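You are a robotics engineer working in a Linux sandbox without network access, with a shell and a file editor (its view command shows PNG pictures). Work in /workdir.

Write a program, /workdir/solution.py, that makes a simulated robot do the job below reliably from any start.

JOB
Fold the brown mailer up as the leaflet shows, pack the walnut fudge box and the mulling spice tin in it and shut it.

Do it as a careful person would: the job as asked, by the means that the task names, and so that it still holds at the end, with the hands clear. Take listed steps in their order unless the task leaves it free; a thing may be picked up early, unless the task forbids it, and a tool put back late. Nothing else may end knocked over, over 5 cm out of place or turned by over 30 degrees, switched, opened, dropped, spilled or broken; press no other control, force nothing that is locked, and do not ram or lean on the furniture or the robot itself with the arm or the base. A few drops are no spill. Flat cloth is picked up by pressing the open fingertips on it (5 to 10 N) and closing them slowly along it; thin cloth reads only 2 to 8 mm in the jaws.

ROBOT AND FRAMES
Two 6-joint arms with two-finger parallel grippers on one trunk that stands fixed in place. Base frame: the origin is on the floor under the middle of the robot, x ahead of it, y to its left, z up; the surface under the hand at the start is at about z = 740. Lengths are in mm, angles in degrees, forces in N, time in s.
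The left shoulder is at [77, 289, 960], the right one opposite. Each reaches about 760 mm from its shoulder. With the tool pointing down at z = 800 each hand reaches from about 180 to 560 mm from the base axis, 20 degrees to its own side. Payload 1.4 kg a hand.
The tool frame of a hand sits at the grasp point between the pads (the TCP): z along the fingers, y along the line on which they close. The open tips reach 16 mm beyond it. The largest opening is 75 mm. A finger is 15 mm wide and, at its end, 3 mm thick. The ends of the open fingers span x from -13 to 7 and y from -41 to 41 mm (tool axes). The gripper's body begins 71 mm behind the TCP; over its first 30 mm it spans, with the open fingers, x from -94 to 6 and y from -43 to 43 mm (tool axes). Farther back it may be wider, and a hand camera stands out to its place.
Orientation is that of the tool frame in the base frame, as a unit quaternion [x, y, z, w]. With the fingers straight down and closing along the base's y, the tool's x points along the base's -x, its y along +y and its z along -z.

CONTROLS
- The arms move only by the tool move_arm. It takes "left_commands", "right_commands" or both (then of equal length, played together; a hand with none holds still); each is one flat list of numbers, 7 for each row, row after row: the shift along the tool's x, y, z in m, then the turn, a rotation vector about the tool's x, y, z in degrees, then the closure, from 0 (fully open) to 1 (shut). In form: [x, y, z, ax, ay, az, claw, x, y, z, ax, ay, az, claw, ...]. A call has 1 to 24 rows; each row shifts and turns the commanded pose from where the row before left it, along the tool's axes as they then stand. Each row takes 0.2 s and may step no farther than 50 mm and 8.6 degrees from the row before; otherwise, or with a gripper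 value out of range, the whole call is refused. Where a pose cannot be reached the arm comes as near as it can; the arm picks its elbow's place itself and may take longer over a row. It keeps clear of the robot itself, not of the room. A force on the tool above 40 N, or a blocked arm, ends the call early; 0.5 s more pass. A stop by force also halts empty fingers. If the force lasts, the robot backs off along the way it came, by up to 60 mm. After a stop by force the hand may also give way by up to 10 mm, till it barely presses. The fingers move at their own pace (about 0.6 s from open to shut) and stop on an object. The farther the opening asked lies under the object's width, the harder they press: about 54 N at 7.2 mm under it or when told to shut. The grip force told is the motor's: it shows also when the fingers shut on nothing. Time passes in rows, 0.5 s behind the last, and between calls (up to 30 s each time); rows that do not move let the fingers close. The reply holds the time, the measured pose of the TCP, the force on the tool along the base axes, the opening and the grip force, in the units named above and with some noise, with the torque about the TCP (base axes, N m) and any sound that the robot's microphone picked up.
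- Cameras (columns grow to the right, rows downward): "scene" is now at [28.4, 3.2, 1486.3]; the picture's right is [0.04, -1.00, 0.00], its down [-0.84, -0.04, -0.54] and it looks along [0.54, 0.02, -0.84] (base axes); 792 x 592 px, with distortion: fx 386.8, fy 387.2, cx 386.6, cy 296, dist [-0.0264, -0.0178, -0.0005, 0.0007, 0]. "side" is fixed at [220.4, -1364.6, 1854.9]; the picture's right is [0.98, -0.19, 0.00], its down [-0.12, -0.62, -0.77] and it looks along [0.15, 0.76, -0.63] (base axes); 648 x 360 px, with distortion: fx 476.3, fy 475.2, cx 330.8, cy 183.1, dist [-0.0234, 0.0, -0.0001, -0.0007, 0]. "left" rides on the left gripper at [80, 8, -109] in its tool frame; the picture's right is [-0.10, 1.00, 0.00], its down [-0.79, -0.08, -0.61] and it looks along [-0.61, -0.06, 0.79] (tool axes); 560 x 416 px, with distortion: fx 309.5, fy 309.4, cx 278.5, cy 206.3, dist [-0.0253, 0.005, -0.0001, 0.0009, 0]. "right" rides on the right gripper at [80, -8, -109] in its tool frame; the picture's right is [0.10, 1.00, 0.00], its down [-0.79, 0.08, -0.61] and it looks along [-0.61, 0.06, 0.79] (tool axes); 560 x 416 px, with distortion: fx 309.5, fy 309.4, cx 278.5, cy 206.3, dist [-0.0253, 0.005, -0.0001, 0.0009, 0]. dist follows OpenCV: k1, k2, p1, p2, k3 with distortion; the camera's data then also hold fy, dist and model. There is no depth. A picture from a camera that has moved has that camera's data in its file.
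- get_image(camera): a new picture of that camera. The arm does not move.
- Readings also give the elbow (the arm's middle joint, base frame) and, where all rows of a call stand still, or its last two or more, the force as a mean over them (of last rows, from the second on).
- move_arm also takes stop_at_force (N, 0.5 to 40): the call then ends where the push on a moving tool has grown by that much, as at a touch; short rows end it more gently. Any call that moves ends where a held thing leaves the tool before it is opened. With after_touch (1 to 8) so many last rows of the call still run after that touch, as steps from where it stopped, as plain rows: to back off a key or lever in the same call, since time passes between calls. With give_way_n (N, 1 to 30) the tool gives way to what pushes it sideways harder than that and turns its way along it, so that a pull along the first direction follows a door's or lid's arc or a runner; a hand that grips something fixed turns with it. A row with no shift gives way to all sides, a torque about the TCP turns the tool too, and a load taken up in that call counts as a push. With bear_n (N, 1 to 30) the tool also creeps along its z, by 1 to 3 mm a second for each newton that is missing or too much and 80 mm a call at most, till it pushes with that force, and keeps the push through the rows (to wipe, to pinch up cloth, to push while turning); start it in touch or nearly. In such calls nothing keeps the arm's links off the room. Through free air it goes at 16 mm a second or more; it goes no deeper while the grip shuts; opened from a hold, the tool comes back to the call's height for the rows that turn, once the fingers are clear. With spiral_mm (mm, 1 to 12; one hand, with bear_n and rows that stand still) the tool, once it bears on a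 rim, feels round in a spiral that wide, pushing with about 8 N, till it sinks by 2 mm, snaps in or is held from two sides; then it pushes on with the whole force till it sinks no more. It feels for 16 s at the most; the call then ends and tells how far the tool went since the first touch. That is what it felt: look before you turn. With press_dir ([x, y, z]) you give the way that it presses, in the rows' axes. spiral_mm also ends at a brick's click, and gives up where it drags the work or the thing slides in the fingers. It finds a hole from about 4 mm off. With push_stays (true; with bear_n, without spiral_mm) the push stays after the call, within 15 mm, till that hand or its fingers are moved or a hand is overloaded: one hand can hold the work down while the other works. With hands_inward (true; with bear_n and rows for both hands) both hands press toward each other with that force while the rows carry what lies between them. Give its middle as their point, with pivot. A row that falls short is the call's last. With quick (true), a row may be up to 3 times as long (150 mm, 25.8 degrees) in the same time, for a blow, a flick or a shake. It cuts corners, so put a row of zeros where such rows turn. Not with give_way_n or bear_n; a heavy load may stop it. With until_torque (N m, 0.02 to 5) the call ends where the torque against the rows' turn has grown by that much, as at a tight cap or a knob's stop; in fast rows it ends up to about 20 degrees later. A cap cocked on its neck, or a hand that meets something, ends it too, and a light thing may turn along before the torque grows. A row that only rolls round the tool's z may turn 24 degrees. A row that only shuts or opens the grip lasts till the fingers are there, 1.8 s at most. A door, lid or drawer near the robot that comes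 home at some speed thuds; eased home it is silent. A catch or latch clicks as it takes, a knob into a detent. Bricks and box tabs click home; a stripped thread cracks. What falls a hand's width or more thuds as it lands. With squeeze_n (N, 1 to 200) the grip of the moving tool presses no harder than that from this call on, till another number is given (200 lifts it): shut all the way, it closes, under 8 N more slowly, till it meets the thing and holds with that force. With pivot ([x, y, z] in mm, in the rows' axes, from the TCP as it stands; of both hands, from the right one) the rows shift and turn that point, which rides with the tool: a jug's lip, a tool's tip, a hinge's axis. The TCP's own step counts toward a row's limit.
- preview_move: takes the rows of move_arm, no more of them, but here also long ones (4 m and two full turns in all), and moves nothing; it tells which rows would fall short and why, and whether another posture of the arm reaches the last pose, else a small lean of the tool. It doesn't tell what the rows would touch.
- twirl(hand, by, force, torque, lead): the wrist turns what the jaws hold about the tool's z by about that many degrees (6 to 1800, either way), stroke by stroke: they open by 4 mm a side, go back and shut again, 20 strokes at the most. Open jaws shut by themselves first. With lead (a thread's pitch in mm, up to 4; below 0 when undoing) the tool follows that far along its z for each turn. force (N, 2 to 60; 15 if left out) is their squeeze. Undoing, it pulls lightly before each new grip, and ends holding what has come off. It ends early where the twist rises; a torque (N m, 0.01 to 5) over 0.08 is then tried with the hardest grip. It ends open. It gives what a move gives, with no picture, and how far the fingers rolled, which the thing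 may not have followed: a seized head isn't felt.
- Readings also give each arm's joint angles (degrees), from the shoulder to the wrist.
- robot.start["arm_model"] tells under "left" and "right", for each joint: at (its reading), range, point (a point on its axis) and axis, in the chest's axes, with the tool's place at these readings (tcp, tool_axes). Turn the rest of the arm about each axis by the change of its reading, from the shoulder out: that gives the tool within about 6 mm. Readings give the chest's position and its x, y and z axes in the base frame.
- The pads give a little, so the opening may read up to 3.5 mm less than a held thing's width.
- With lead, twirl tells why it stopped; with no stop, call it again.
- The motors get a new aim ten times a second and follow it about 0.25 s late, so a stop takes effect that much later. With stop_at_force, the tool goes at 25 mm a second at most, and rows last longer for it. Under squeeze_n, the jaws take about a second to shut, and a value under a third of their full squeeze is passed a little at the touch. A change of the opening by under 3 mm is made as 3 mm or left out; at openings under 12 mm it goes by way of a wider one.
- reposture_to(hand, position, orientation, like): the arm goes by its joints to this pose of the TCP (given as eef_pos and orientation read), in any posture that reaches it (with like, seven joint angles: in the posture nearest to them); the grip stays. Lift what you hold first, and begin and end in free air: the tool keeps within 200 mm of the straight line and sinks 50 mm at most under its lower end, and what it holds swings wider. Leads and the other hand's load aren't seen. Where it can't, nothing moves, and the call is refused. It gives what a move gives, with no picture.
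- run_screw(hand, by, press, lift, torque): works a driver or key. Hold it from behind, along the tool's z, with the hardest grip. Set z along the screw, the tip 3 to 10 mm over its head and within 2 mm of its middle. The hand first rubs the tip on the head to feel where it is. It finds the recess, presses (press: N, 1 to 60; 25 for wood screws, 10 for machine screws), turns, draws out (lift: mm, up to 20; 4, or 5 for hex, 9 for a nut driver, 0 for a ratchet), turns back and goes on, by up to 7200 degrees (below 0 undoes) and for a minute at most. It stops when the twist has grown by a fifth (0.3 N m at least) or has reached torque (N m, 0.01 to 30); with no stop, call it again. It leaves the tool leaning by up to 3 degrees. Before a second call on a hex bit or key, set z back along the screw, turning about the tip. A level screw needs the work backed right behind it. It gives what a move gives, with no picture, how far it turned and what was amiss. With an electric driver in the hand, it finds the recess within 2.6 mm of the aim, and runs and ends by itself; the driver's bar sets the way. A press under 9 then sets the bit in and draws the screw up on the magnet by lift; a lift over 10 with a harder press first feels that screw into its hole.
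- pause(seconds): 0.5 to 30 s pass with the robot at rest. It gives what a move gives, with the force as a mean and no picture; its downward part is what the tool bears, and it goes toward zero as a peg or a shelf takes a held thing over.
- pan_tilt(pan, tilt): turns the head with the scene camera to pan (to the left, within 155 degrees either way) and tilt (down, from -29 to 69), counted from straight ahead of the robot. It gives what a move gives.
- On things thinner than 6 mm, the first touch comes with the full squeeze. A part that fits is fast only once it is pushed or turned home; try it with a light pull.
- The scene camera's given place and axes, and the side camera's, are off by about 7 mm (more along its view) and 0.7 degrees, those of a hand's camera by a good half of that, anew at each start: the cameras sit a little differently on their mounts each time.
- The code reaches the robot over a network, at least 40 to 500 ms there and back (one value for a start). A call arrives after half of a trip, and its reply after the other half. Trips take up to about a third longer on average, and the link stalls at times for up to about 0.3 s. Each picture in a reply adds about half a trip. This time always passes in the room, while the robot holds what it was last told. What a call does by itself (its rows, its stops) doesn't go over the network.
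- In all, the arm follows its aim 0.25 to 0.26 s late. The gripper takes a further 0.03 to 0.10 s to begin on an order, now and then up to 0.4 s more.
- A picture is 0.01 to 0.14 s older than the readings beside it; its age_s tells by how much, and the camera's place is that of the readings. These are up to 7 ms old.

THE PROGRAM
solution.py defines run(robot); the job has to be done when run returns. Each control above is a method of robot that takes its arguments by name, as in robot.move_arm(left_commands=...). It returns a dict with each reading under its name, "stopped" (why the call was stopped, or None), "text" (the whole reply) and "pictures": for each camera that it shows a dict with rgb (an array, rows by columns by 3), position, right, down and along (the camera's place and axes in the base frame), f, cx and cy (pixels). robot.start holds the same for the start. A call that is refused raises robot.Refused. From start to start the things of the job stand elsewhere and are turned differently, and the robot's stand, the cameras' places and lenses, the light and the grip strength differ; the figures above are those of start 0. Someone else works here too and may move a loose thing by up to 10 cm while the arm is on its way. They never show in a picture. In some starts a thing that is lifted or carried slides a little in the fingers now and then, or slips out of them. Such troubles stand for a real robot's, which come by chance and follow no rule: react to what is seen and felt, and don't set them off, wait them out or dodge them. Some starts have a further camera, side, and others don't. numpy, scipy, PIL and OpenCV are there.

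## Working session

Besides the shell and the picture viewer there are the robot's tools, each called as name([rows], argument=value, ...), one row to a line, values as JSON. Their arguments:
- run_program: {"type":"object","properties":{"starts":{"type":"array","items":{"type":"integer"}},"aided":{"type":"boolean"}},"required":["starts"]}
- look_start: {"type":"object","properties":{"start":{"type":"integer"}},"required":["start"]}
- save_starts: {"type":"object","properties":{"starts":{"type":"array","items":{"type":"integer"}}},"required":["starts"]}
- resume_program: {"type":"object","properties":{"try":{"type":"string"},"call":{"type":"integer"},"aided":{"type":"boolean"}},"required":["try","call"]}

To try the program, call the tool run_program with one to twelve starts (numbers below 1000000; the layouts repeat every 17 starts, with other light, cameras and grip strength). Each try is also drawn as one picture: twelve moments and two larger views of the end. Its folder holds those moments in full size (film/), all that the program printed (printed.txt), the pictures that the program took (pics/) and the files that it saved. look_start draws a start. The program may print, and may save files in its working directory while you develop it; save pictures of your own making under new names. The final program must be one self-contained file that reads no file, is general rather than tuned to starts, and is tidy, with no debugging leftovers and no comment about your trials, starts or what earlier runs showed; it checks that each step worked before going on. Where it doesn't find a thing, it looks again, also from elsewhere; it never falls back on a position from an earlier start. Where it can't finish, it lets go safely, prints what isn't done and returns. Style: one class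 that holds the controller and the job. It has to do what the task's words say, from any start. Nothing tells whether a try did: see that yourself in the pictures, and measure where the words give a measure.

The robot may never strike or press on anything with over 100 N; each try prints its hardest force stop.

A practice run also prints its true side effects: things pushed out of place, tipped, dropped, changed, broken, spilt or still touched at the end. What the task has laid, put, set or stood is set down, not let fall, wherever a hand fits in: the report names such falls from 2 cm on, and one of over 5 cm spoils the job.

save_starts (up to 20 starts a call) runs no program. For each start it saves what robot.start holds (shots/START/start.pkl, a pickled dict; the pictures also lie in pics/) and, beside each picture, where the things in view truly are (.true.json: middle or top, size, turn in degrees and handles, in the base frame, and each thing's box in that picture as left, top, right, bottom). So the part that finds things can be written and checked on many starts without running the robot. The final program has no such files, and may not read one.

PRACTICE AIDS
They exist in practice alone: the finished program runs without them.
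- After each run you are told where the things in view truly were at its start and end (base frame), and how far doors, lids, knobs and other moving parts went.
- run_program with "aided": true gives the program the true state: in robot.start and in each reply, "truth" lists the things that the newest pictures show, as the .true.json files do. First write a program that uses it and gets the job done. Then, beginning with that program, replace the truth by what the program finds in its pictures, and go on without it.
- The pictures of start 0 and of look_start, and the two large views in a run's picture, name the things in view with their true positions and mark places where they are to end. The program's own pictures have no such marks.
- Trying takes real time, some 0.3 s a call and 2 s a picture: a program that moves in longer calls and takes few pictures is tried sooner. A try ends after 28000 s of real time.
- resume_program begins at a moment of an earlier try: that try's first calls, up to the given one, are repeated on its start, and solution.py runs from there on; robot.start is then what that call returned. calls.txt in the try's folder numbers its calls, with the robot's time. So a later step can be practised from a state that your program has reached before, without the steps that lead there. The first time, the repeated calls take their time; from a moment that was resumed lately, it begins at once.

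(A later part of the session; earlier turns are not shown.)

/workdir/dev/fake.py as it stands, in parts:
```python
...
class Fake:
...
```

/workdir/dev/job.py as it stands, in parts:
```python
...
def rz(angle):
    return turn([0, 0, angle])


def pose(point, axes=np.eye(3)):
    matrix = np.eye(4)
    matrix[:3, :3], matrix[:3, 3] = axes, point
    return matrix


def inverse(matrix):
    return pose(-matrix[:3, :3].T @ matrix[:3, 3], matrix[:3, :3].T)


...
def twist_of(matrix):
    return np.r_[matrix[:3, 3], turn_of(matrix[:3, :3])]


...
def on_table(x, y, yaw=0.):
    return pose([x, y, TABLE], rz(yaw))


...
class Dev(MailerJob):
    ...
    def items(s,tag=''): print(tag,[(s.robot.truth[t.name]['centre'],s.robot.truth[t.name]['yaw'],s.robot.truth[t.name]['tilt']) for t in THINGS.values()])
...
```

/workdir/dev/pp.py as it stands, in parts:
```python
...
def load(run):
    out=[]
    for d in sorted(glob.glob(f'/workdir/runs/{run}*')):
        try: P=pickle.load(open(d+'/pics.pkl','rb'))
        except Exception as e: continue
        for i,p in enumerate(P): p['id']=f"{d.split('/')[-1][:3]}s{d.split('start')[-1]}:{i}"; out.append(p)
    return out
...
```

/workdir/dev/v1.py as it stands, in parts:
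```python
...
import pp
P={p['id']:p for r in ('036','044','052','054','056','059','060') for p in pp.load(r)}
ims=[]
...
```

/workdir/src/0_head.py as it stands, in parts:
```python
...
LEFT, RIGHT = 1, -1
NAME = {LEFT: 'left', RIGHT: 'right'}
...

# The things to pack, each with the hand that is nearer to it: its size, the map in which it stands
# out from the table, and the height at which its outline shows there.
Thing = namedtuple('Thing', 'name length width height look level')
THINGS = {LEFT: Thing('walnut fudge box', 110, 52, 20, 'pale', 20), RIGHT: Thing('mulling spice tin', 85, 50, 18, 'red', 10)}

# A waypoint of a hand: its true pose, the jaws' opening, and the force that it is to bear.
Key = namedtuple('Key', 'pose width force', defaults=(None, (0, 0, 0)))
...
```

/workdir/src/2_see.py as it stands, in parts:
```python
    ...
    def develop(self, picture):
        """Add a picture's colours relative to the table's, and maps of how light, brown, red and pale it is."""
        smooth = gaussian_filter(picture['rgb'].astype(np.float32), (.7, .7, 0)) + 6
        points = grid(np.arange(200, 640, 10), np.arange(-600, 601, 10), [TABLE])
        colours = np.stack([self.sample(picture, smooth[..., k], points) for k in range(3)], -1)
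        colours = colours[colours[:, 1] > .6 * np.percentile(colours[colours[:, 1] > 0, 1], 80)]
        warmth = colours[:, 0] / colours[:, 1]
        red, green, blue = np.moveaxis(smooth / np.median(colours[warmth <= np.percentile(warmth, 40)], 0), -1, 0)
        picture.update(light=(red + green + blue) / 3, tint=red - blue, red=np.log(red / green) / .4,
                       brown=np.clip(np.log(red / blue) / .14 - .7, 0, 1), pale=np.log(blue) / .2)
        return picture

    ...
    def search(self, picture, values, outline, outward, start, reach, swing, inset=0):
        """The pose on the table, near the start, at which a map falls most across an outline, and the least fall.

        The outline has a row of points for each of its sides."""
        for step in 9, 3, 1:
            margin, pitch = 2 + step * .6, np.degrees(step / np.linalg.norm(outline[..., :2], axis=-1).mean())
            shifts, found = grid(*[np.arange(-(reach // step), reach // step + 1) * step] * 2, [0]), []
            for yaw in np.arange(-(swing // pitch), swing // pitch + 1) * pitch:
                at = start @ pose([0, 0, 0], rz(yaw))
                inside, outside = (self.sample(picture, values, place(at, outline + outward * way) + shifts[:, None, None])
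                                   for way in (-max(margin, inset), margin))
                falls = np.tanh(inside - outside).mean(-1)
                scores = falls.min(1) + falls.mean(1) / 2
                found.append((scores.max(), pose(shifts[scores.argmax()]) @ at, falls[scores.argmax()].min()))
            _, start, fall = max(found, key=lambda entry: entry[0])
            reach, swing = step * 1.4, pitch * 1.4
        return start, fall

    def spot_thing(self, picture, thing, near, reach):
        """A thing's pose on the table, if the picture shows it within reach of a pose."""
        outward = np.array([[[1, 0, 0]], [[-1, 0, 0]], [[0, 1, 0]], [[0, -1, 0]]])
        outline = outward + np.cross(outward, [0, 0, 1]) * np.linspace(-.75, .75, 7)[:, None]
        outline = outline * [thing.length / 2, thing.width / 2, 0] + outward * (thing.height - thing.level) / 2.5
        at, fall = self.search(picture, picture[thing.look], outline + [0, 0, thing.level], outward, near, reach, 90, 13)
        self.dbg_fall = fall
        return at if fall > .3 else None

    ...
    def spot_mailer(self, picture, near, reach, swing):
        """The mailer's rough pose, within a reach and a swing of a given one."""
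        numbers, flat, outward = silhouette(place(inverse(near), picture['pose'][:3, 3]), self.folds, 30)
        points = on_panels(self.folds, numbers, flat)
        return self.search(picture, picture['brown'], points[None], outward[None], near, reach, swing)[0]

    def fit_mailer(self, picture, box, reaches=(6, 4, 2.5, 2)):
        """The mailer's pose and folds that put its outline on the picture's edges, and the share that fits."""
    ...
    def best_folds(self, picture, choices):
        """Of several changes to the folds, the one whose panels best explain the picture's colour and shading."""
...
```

```bash
cd /workdir; python3 - <<'EOF'
s=open('src/2_see.py').read()
s=s.replace('''                falls = np.tanh(inside - outside).mean(-1)
                scores = falls.min(1) + falls.mean(1) / 2
                found.append((scores.max(), pose(shifts[scores.argmax()]) @ at, falls[scores.argmax()].min()))
            _, start, fall = max(found, key=lambda entry: entry[0])
            reach, swing = step * 1.4, pitch * 1.4
        return start, fall
''','''                falls = np.tanh((inside - outside) * step / 9).mean(-1)
                scores = falls.min(1) + falls.mean(1) * 3 / step
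                best = scores.argmax()
                found.append((scores[best], pose(shifts[best]) @ at, inside[best] - outside[best]))
            _, start, falls = max(found, key=lambda entry: entry[0])
            reach, swing = step * 1.4, pitch * 1.4
        return start, np.tanh(falls).mean(-1).min()
''').replace("return at if fall > .3 else None","return at if fall > .55 else None")
open('src/2_see.py','w').write(s)
EOF
cat src/[0-8]*.py dev/harness.py > dev/job.py; cd dev; python3 v3.py | sed -e 's/\[[^]]*\] \[[^]]*\] [0-9.]* n=[0-9]*//' | head -33
cat > v4.py <<'EOF'
from fake import *
import pp,time
def err(a,b,mod=360): e=twist_of(inverse(a)@b); return np.round([e[0],e[1],(e[5]+mod/2)%mod-mod/2],1)
W={('back',0):64}; W2={**W,('front',0):85}; EL={**W2,('back',0):60,('back ear',1):88,('front ear',1):88}; E={**EL,('back ear',-1):88,('front ear',-1):88}
def side(h): return {('outer',h):90,('top',h):90,('inner',h):90}
S1={**E,('back',0):88,('front',0):89,**side(-1)}; S2={**S1,('back',0):89.5,**side(1)}
base={('lid',0):0,('tuck',0):0,('wing',1):-8,('wing',-1):-8}
T1={**S2,('tuck',0):48,('wing',1):94}; T2={**T1,('wing',-1):94}; SH={**T2,('lid',0):90,('tuck',0):90}
CASES={'036s9:0':W,'036s9:1':W2,'053s9:0':S2,'054s4:1':W,'054s4:2':W2,'054s4:3':EL,'054s4:4':E,'054s4:5':S2,'056s4:2':S2,'056s4:3':S2,'059s4:0':{**S2,('tuck',0):48},'059s4:1':T1,'059s4:2':T2,'060s4:0':SH,'052s9:0':S2,'044s9:0':S1,'056s4:6':SH,'057s4:2':SH,'058s4:2':SH,'059s4:4':SH}
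P={p['id']:p for r in ('036','044','052','053','054','056','057','058','059','060') for p in pp.load(r)}
j=Fake(4).k
def short(f): return ' '.join(f"{''.join(w[0] for w in k[0].split()) if ' ' in k[0] else k[0]}{' LR'[k[1]].strip()}={v:.0f}" for k,v in f.items() if k[0] in('back','lid','tuck','wing'))
if __name__=='__main__':
  for k,f in CASES.items():
    p=P[k]; j.develop(p); m=p['truth']['brown mailer']; B=on_table(*m['centre'][:2],m['yaw']+90); j.folds={**base,**f}; t0=time.time()
    b=j.spot_mailer(p,B@pose([40,-50,0],rz(12)),110,30); t1=time.time(); box,folds,share=j.fit_mailer(p,b)
    print(k,err(B,b),err(B,box),f'{share:.2f}',short(folds),f't={t1-t0:.1f},{time.time()-t1:.1f}')
EOF
python3 v4.py
```

```text
0  | 0.30 None | 0.94 [0.4 2.5 0. ]
1  | 0.71 [ 4.1 -0.3 -0.7] | 0.64 [ 7.6 -0.1 -3.1]
2  | 0.39 None | 0.93 [0.6 5.3 2.2]
3  | 0.39 None | 0.81 [-0.6 -4.1  9.4]
4  | 0.69 [ 3.3  0.8 -2.3] | 0.89 [ 1.1 -1.7 -2.6]
5  | 0.81 [ 2.9  1.9 -0.4] | 0.64 [  0.2  -3.3 -11.2]
6  | 0.75 [ 3.6 -2.8  0.5] | 0.91 [-0.5  5.3 -0.2]
7  | 0.71 [ 13.8  15.6 -55.3] | 0.93 [ 0.8  3.  -1.8]
8  | 0.76 [3.3 0.8 0.7] | 0.57 [ 0.1 -9.4 13.7]
9  | 0.72 [ 2.5  0.8 -0.1] | 0.88 [ 3.9  2.5 -4.4]
10  | 0.54 None | 0.96 [-1.4  2.6  0.5]
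11  | 0.78 [ 6.  -1.6 -0.1] | 0.96 [ 1.5  3.1 -1. ]
12  | 0.50 None | 0.96 [-1.4  1.3  1.2]
13  | 0.81 [ 4.  -1.5 -0.8] | 0.93 [ 0.3  1.3 -0.6]
14  | 0.70 [ 4.4 -4.  -0.1] | 0.93 [0.6 4.3 0.7]
15  | 0.77 [ 2.9 -1.7 -0.7] | 0.92 [-0.6  3.8 -0.1]
16  | 0.70 [ 2.7 -2.7  0.1] | 0.95 [-0.   2.5  0.7]
049s0:0  | 0.86 [ 2.5 -1.4  0.8] | 0.94 [0.3 3.5 1.4]
050s14:0  | 0.70 [ 3.4 -3.9 -0.5] | 0.94 [0.4 4.9 0.1]
050s14:25  | 0.73 [ 3.4 -3.9  0.7] | 0.94 [0.4 4.9 0.1]
050s14:26  | 0.84 [-0.9 -5.1  0.7] | 0.95 [ 5.7 -0.1 -0.7]
050s14:27  | 0.85 [ 1.6 -4.  -1.2] | 0.93 [ 1.4  1.  -1.3]
050s4:0  | 0.69 [ 3.3  0.8 -2.3] | 0.88 [ 1.1 -1.7 -1.3]
050s4:25  | 0.70 [ 3.5 -4.5 -1.3] | 0.88 [ 1.5  4.1 -0.3]
050s4:26  | 0.64 [-5.2 -5.1  0.6] | 0.91 [ 5.8 -1.   0.6]
050s4:27  | 0.62 [ 1.6 -5.2 -0.3] | 0.91 [ 0.2 -1.2 -0.3]
050s8:0  | 0.81 [2.8 0.8 0. ] | 0.96 [-0.8  0.6 -1. ]
050s8:25  | 0.84 [2.8 0.8 1.2] | 0.96 [-0.8  0.6 -1. ]
050s8:26  | 0.83 [ 0.9 -3.5  0.5] | 0.96 [-2.1  0.6 -0. ]
050s8:27  | 0.83 [-1.  -4.3  0.5] | 0.96 [ 0.2  1.7 -0. ]
050s4:2 walnut fudge box [65. 50.] 0.44 None
050s8:4 walnut fudge box [ 88. 125.] 0.73 [6.6 1.7 0.5]
[array([-0.5,  0.5,  0.2, -0.4, -2.9, -0.1,  2.9,  2.2, -0.9,  0.5, -0.9]), array([ -0.7,   0.1,  -0.5,  -3.4,  -0.1,   0.1, -17.8,   2.6,   0.4,  -0.1,  -0.4])]
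036s9:0 [-0.5  0.  -0.4] [ 0.6  0.3 -0.3] 0.82 lid=-1 tuck=-3 wingL=-11 wingR=-14 back=74 t=0.2,0.4
036s9:1 [-2.4 -0.2 -0.1] [ 0.4  0.2 -0.3] 0.88 lid=-1 tuck=-2 wingL=-10 wingR=-14 back=68 t=0.2,0.4
053s9:0 [-1.  -1.   0.3] [ 1.9 -0.5 -0.6] 0.93 lid=-0 tuck=-2 wingL=-7 wingR=-13 back=92 t=0.1,0.4
054s4:1 [-2.2 -1.3 -0. ] [-1.1 -1.  -0.2] 0.89 lid=1 tuck=-2 wingL=-13 wingR=-14 back=71 t=0.2,0.4
054s4:2 [-2.2 -2.2 -0.5] [ 0.1 -2.  -0.6] 0.88 lid=-0 tuck=-2 wingL=-13 wingR=-14 back=68 t=0.2,0.4
054s4:3 [-3.  -2.  -0.2] [-1.  -2.1 -0.1] 0.84 lid=0 tuck=-2 wingL=-13 wingR=-13 back=63 t=0.2,0.4
054s4:4 [-1.2 -1.3 -0.7] [-1.  -1.8 -0.6] 0.86 lid=0 tuck=-25 wingL=-12 wingR=-13 back=60 t=0.2,0.4
054s4:5 [-4.  -2.  -0.3] [ 0.  -1.9 -0.3] 0.91 lid=0 tuck=-3 wingL=-12 wingR=-10 back=92 t=0.1,0.4
056s4:2 [-3.  -2.  -0.3] [ 0.  -1.6 -0.4] 0.93 lid=0 tuck=-3 wingL=-12 wingR=-11 back=92 t=0.1,0.4
056s4:3 [-3.  -2.  -0.3] [-0.1 -1.7 -0.4] 0.90 lid=0 tuck=-3 wingL=-12 wingR=-11 back=92 t=0.1,0.4
059s4:0 [-1.  -1.  -0.7] [ 0.3 -1.7 -0.7] 0.70 lid=2 tuck=48 wingL=-10 wingR=-10 back=90 t=0.1,0.4
059s4:1 [-1.  -1.  -0.2] [ 0.6 -1.5 -0.3] 0.96 lid=-1 tuck=50 wingL=94 wingR=-11 back=90 t=0.1,0.4
059s4:2 [-1.2 -1.3 -0.7] [-0.3 -2.  -0.7] 0.93 lid=-1 tuck=52 wingL=94 wingR=97 back=90 t=0.1,0.4
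060s4:0 [-2.8 -2.7 -0.8] [ 0.5 -2.2 -0.5] 0.96 lid=90 tuck=90 wingL=94 wingR=94 back=93 t=0.1,0.4
052s9:0 [-1.8 -2.7  1.8] [1.4 0.1 0.4] 0.78 lid=-0 tuck=-2 wingL=-8 wingR=-11 back=92 t=0.1,0.4
044s9:0 [-1.   1.  -0.9] [ 0.8  0.7 -0.5] 0.80 lid=-1 tuck=-3 wingL=-11 wingR=-5 back=77 t=0.1,0.5
056s4:6 [-2.7 -2.5 -0.3] [ 0.6 -1.9 -0. ] 0.93 lid=90 tuck=90 wingL=94 wingR=94 back=93 t=0.1,0.4
057s4:2 [-0.7 -2.9 -0.8] [ 0.8 -3.1 -0.8] 0.92 lid=89 tuck=90 wingL=94 wingR=94 back=90 t=0.1,0.4
058s4:2 [-2.3 -1.2 -0.3] [ 0.2 -1.4 -0.5] 0.95 lid=90 tuck=90 wingL=94 wingR=94 back=93 t=0.1,0.4
059s4:4 [-2.  -2.  -0.8] [ 0.8 -1.6 -0.7] 0.91 lid=90 tuck=90 wingL=94 wingR=94 back=94 t=0.1,0.4
```

```bash
cd /workdir; python3 - <<'EOF'
s=open('src/2_see.py').read()
s=s.replace('''                falls = np.tanh((inside - outside) * step / 9).mean(-1)
                scores = falls.min(1) + falls.mean(1) * 3 / step
                best = scores.argmax()
                found.append((scores[best], pose(shifts[best]) @ at, inside[best] - outside[best]))
            _, start, falls = max(found, key=lambda entry: entry[0])
            reach, swing = step * 1.4, pitch * 1.4
        return start, np.tanh(falls).mean(-1).min()
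''','''                falls = np.tanh(inside - outside).mean(-1)
                scores = falls.min(1) + falls.mean(1)
                found.append((scores.max(), pose(shifts[scores.argmax()]) @ at, falls[scores.argmax()].min()))
            _, start, fall = max(found, key=lambda entry: entry[0])
            reach, swing = step * 1.4, pitch * 1.4
        return start, fall
''')
s=s.replace('''        outline = outline * [thing.length / 2, thing.width / 2, 0] + outward * (thing.height - thing.level) / 2.5
        at, fall = self.search(picture, picture[thing.look], outline + [0, 0, thing.level], outward, near, reach, 90, 13)
''','''        outline = outline * [thing.length / 2, thing.width / 2, 0] + [0, 0, thing.height - 1]
        at, fall = self.search(picture, picture[thing.look], outline, outward, near, reach, 90, 13)
''').replace("np.log(red / green) / .4","np.log(red / green) / .5").replace("np.log(blue) / .2","np.log(blue) / .16")
open('src/2_see.py','w').write(s)
h=open('src/0_head.py').read()
a=h.index("# The things to pack"); b=h.index("# A waypoint of a hand")
h=h[:a]+'''# The things to pack, each with the hand that is nearer to it: its size, and how it stands out from the table.
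Thing = namedtuple('Thing', 'name length width height look')
THINGS = {LEFT: Thing('walnut fudge box', 110, 52, 20, 'pale'), RIGHT: Thing('mulling spice tin', 85, 50, 18, 'red')}

'''+h[b:]
open('src/0_head.py','w').write(h)
EOF
cat src/[0-8]*.py dev/harness.py > dev/job.py; cd dev; python3 v3.py | sed -e 's/\[[^]]*\] \[[^]]*\] [0-9.]* n=[0-9]*//' | head -32 | paste - -; sed -i "s/for r in ('036','044','052','054','056','059','060')/for r in ('036','044','052','054','056','057','058','059','060')/" v1.py; python3 v1.py 056s4:6 057s4:2 058s4:2 059s4:4 060s4:0 056s4:2
```

```text
0  | 0.61 [-230.5 -243.8  -63. ] | 0.86 [-4.3 -2.8  0.5]	1  | 0.88 [ 0.3  2.9 -0.7] | 0.71 [ 6.8 -6.4 -2. ]
2  | 0.56 [-244.  -258.1  -69.8] | 0.81 [-4.4  0.1  2.4]	3  | 0.56 [ 94.  -64.3  16.7] | 0.74 [-1.1 -5.7 -1.3]
4  | 0.88 [ 1.1  5.  -0.8] | 0.82 [-6.3 -4.  -2. ]	5  | 0.90 [ 0.5  3.5 -0.4] | 0.65 [  0.7  -8.3 -20.8]
6  | 0.89 [ 1.3  1.1 -2. ] | 0.83 [-3.4 -1.3  1.2]	7  | 0.76 [ 15.1  17.4 -52.9] | 0.86 [-5.7 -0.2 -0.4]
8  | 0.90 [0.5 2.2 1.9] | 0.54 None	9  | 0.88 [ 0.5  4.3 -2.5] | 0.84 [ 1.8 -2.2 -4.5]
10  | 0.81 [-2.1  2.5 -0.1] | 0.88 [-4.7 -3.  -0.9]	11  | 0.91 [ 3.5  1.6 -2.9] | 0.87 [-3.1 -0.6 -2.8]
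12  | 0.78 [ 0.4  2.7 -1.7] | 0.86 [-2.2 -3.6  1.5]	13  | 0.93 [2.1 0.8 2. ] | 0.87 [-5.5 -2.6 -0.2]
14  | 0.85 [ 2.9 -0.7 -2.6] | 0.86 [-5.1 -1.   0.5]	15  | 0.88 [ 1.9  1.3 -0.7] | 0.86 [-6.1  0.5 -3.2]
16  | 0.88 [ 0.1 -0.1  0.1] | 0.86 [-4.5 -3.   1. ]	049s0:0  | 0.96 [ 0.3  1.5 -0.4] | 0.85 [-4.3 -2.8  0.5]
050s14:0  | 0.85 [ 3.  -0.1  4.1] | 0.86 [-5.3 -1.   2.6]	050s14:25  | 0.87 [ 3.  -0.1  4.1] | 0.86 [-5.3 -1.   1.1]
050s14:26  | 0.93 [ 1.  -4.6 -0.8] | 0.89 [0.8 8.3 1.9]	050s14:27  | 0.94 [ 3.6 -3.  -1.2] | 0.88 [-3.6  9.   1.6]
050s4:0  | 0.89 [ 0.5  4.4 -2.3] | 0.82 [-6.2 -4.7 -0.8]	050s4:25  | 0.90 [ 1.4  0.2 -0.1] | 0.82 [-5.7  1.  -1.2]
050s4:26  | 0.83 [-2.3 -1.1  3. ] | 0.83 [-1.3  6.9 -0.9]	050s4:27  | 0.84 [ 5.6 -1.2  2.2] | 0.83 [-5.7  5.8  1.2]
050s8:0  | 0.91 [1.  2.  1.2] | 0.89 [-5.9 -3.8 -0.1]	050s8:25  | 0.92 [1.  2.  1.2] | 0.89 [-5.9 -3.8 -0.1]
050s8:26  | 0.94 [ 2.9 -1.6 -2. ] | 0.91 [-7.3 -1.7  0.9]	050s8:27  | 0.95 [ 1.  -2.3 -2. ] | 0.91 [-5.4 -1.4 -2.1]
050s4:2 walnut fudge box [65. 50.] 0.66 [ 4.7  4.4 -0.7]	050s8:4 walnut fudge box [ 88. 125.] 0.86 [2.5 1.2 1.8]
```

View /workdir/tmp/a.png

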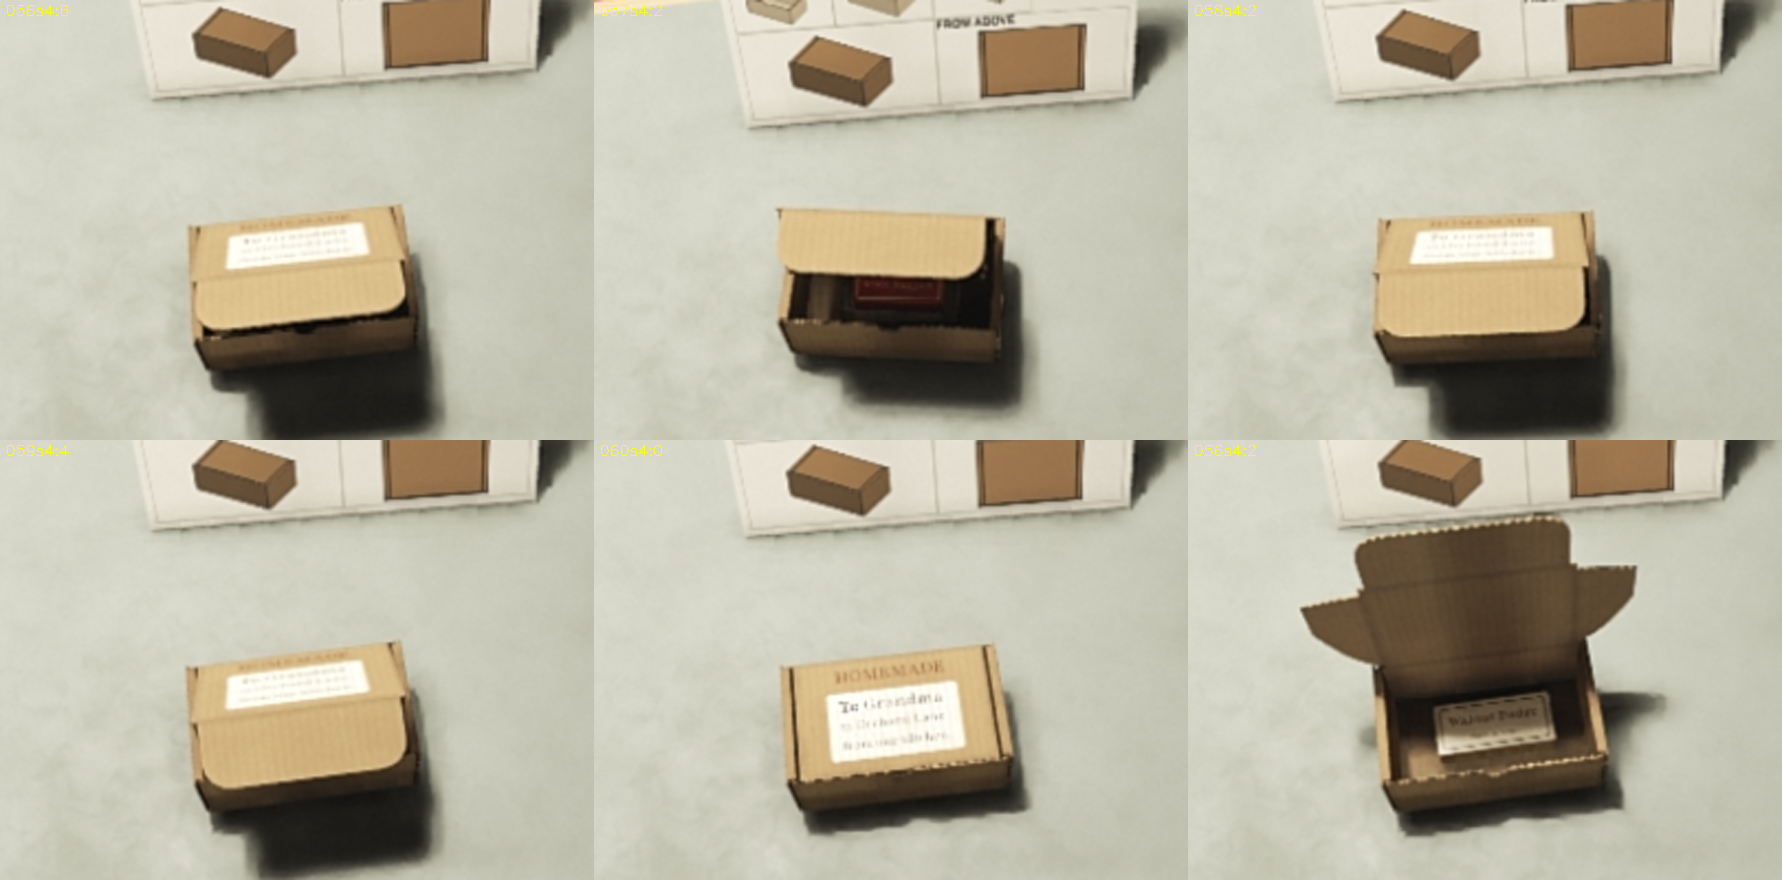

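```bash
cd /workdir; python3 - <<'EOF'
s=open('src/2_see.py').read()
s=s.replace('''        outline = outline * [thing.length / 2, thing.width / 2, 0] + [0, 0, thing.height - 1]
        at, fall = self.search(picture, picture[thing.look], outline, outward, near, reach, 90, 13)
''','''        outline = outline * [thing.length / 2, thing.width / 2, 0] + outward * (thing.height - thing.level) / 2.5
        at, fall = self.search(picture, picture[thing.look], outline + [0, 0, thing.level], outward, near, reach, 90, 13)
''').replace("fall > .55","fall > .6")
open('src/2_see.py','w').write(s)
h=open('src/0_head.py').read()
a=h.index("# The things to pack"); b=h.index("# A waypoint of a hand")
h=h[:a]+'''# The things to pack, each with the hand that is nearer to it: its size, the map in which it stands
# out from the table, and the height at which its outline shows there.
Thing = namedtuple('Thing', 'name length width height look level')
THINGS = {LEFT: Thing('walnut fudge box', 110, 52, 20, 'pale', 20), RIGHT: Thing('mulling spice tin', 85, 50, 18, 'red', 12)}

'''+h[b:]
open('src/0_head.py','w').write(h)
EOF
cat src/[0-8]*.py dev/harness.py > dev/job.py
cd dev; cat > v5.py <<'EOF'
from v4 import *
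for k in ('036s9:0','036s9:1','054s4:1','054s4:2','054s4:3','054s4:4','054s4:5','052s9:0','044s9:0','059s4:0','059s4:1','059s4:2'):
    f=CASES[k]; p=P[k]; j.develop(p); m=p['truth']['brown mailer']; B=on_table(*m['centre'][:2],m['yaw']+90); j.folds={**base,**f}
    j.box,j.folds,share=j.fit_mailer(p,B); out=[]; t0=time.time()
    if ('outer',-1) not in f:
        scans=[(('back',0),range(0,100,10)),(('front',0),range(0,100,3))]+[((w+' ear',h),range(0,121,10)) for w in('back','front') for h in(1,-1)]
        for key,r in scans:
            c=j.best_folds(p,[{key:a} for a in r]); d=j.dbg_costs-j.dbg_costs.min(); far=[x for x,a in zip(d,r) if abs(a-c[key])>25]
            out.append(f"{key[0]}{' LR'[key[1]].strip()}={c[key]}({min(far):.0f})")
    else:
        for h in NAME:
            opts=[side(h),{('outer',h):52,('top',h):50,('inner',h):50},{('outer',h):0,('top',h):0,('inner',h):0}]
            c=j.best_folds(p,opts); out.append(f"side{h} {np.round(j.dbg_costs-j.dbg_costs.min())}")
            c=j.best_folds(p,[{('wing',h):a} for a in range(-10,121,13)]); out.append(f"wing={c['wing',h]}")
        c=j.best_folds(p,[{('tuck',0):a} for a in range(0,91,6)]); out.append(f"tuck={c['tuck',0]}")
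    print(k,' '.join(out),f't={time.time()-t0:.1f}')
EOF
python3 v5.py
```

```text
036s9:0 back=80(3207) front=3(4565) back earL=10(591) back earR=0(490) front earL=10(346) front earR=10(491) t=1.8
036s9:1 back=70(9286) front=72(1253) back earL=10(662) back earR=0(618) front earL=10(40) front earR=10(57) t=1.9
054s4:1 back=70(10911) front=3(4334) back earL=0(651) back earR=0(576) front earL=10(298) front earR=10(382) t=1.8
054s4:2 back=70(7950) front=78(8903) back earL=0(610) back earR=0(643) front earL=0(202) front earR=0(201) t=1.9
054s4:3 back=60(4256) front=81(5785) back earL=90(348) back earR=10(795) front earL=90(59) front earR=0(438) t=1.9
054s4:4 back=60(10002) front=81(5038) back earL=90(373) back earR=90(322) front earL=90(75) front earR=90(102) t=1.8
054s4:5 side1 [    0.  6549. 14015.] wing=-10 side-1 [    0.  7506. 14778.] wing=-10 tuck=0 t=1.0
052s9:0 side1 [ 4669.     0. 10881.] wing=-10 side-1 [    0.  8105. 15493.] wing=-10 tuck=0 t=1.0
044s9:0 side1 [13000. 10923.     0.] wing=-10 side-1 [ 5079.     0. 11099.] wing=-10 tuck=0 t=1.0
059s4:0 side1 [    0.  6547. 16337.] wing=-10 side-1 [    0.  8118. 18176.] wing=-10 tuck=48 t=0.9
059s4:1 side1 [    0.  6473. 14198.] wing=120 side-1 [    0.  7912. 15208.] wing=-10 tuck=48 t=1.0
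059s4:2 side1 [    0.  6495. 14389.] wing=120 side-1 [    0.  7138. 14449.] wing=107 tuck=48 t=1.0
```

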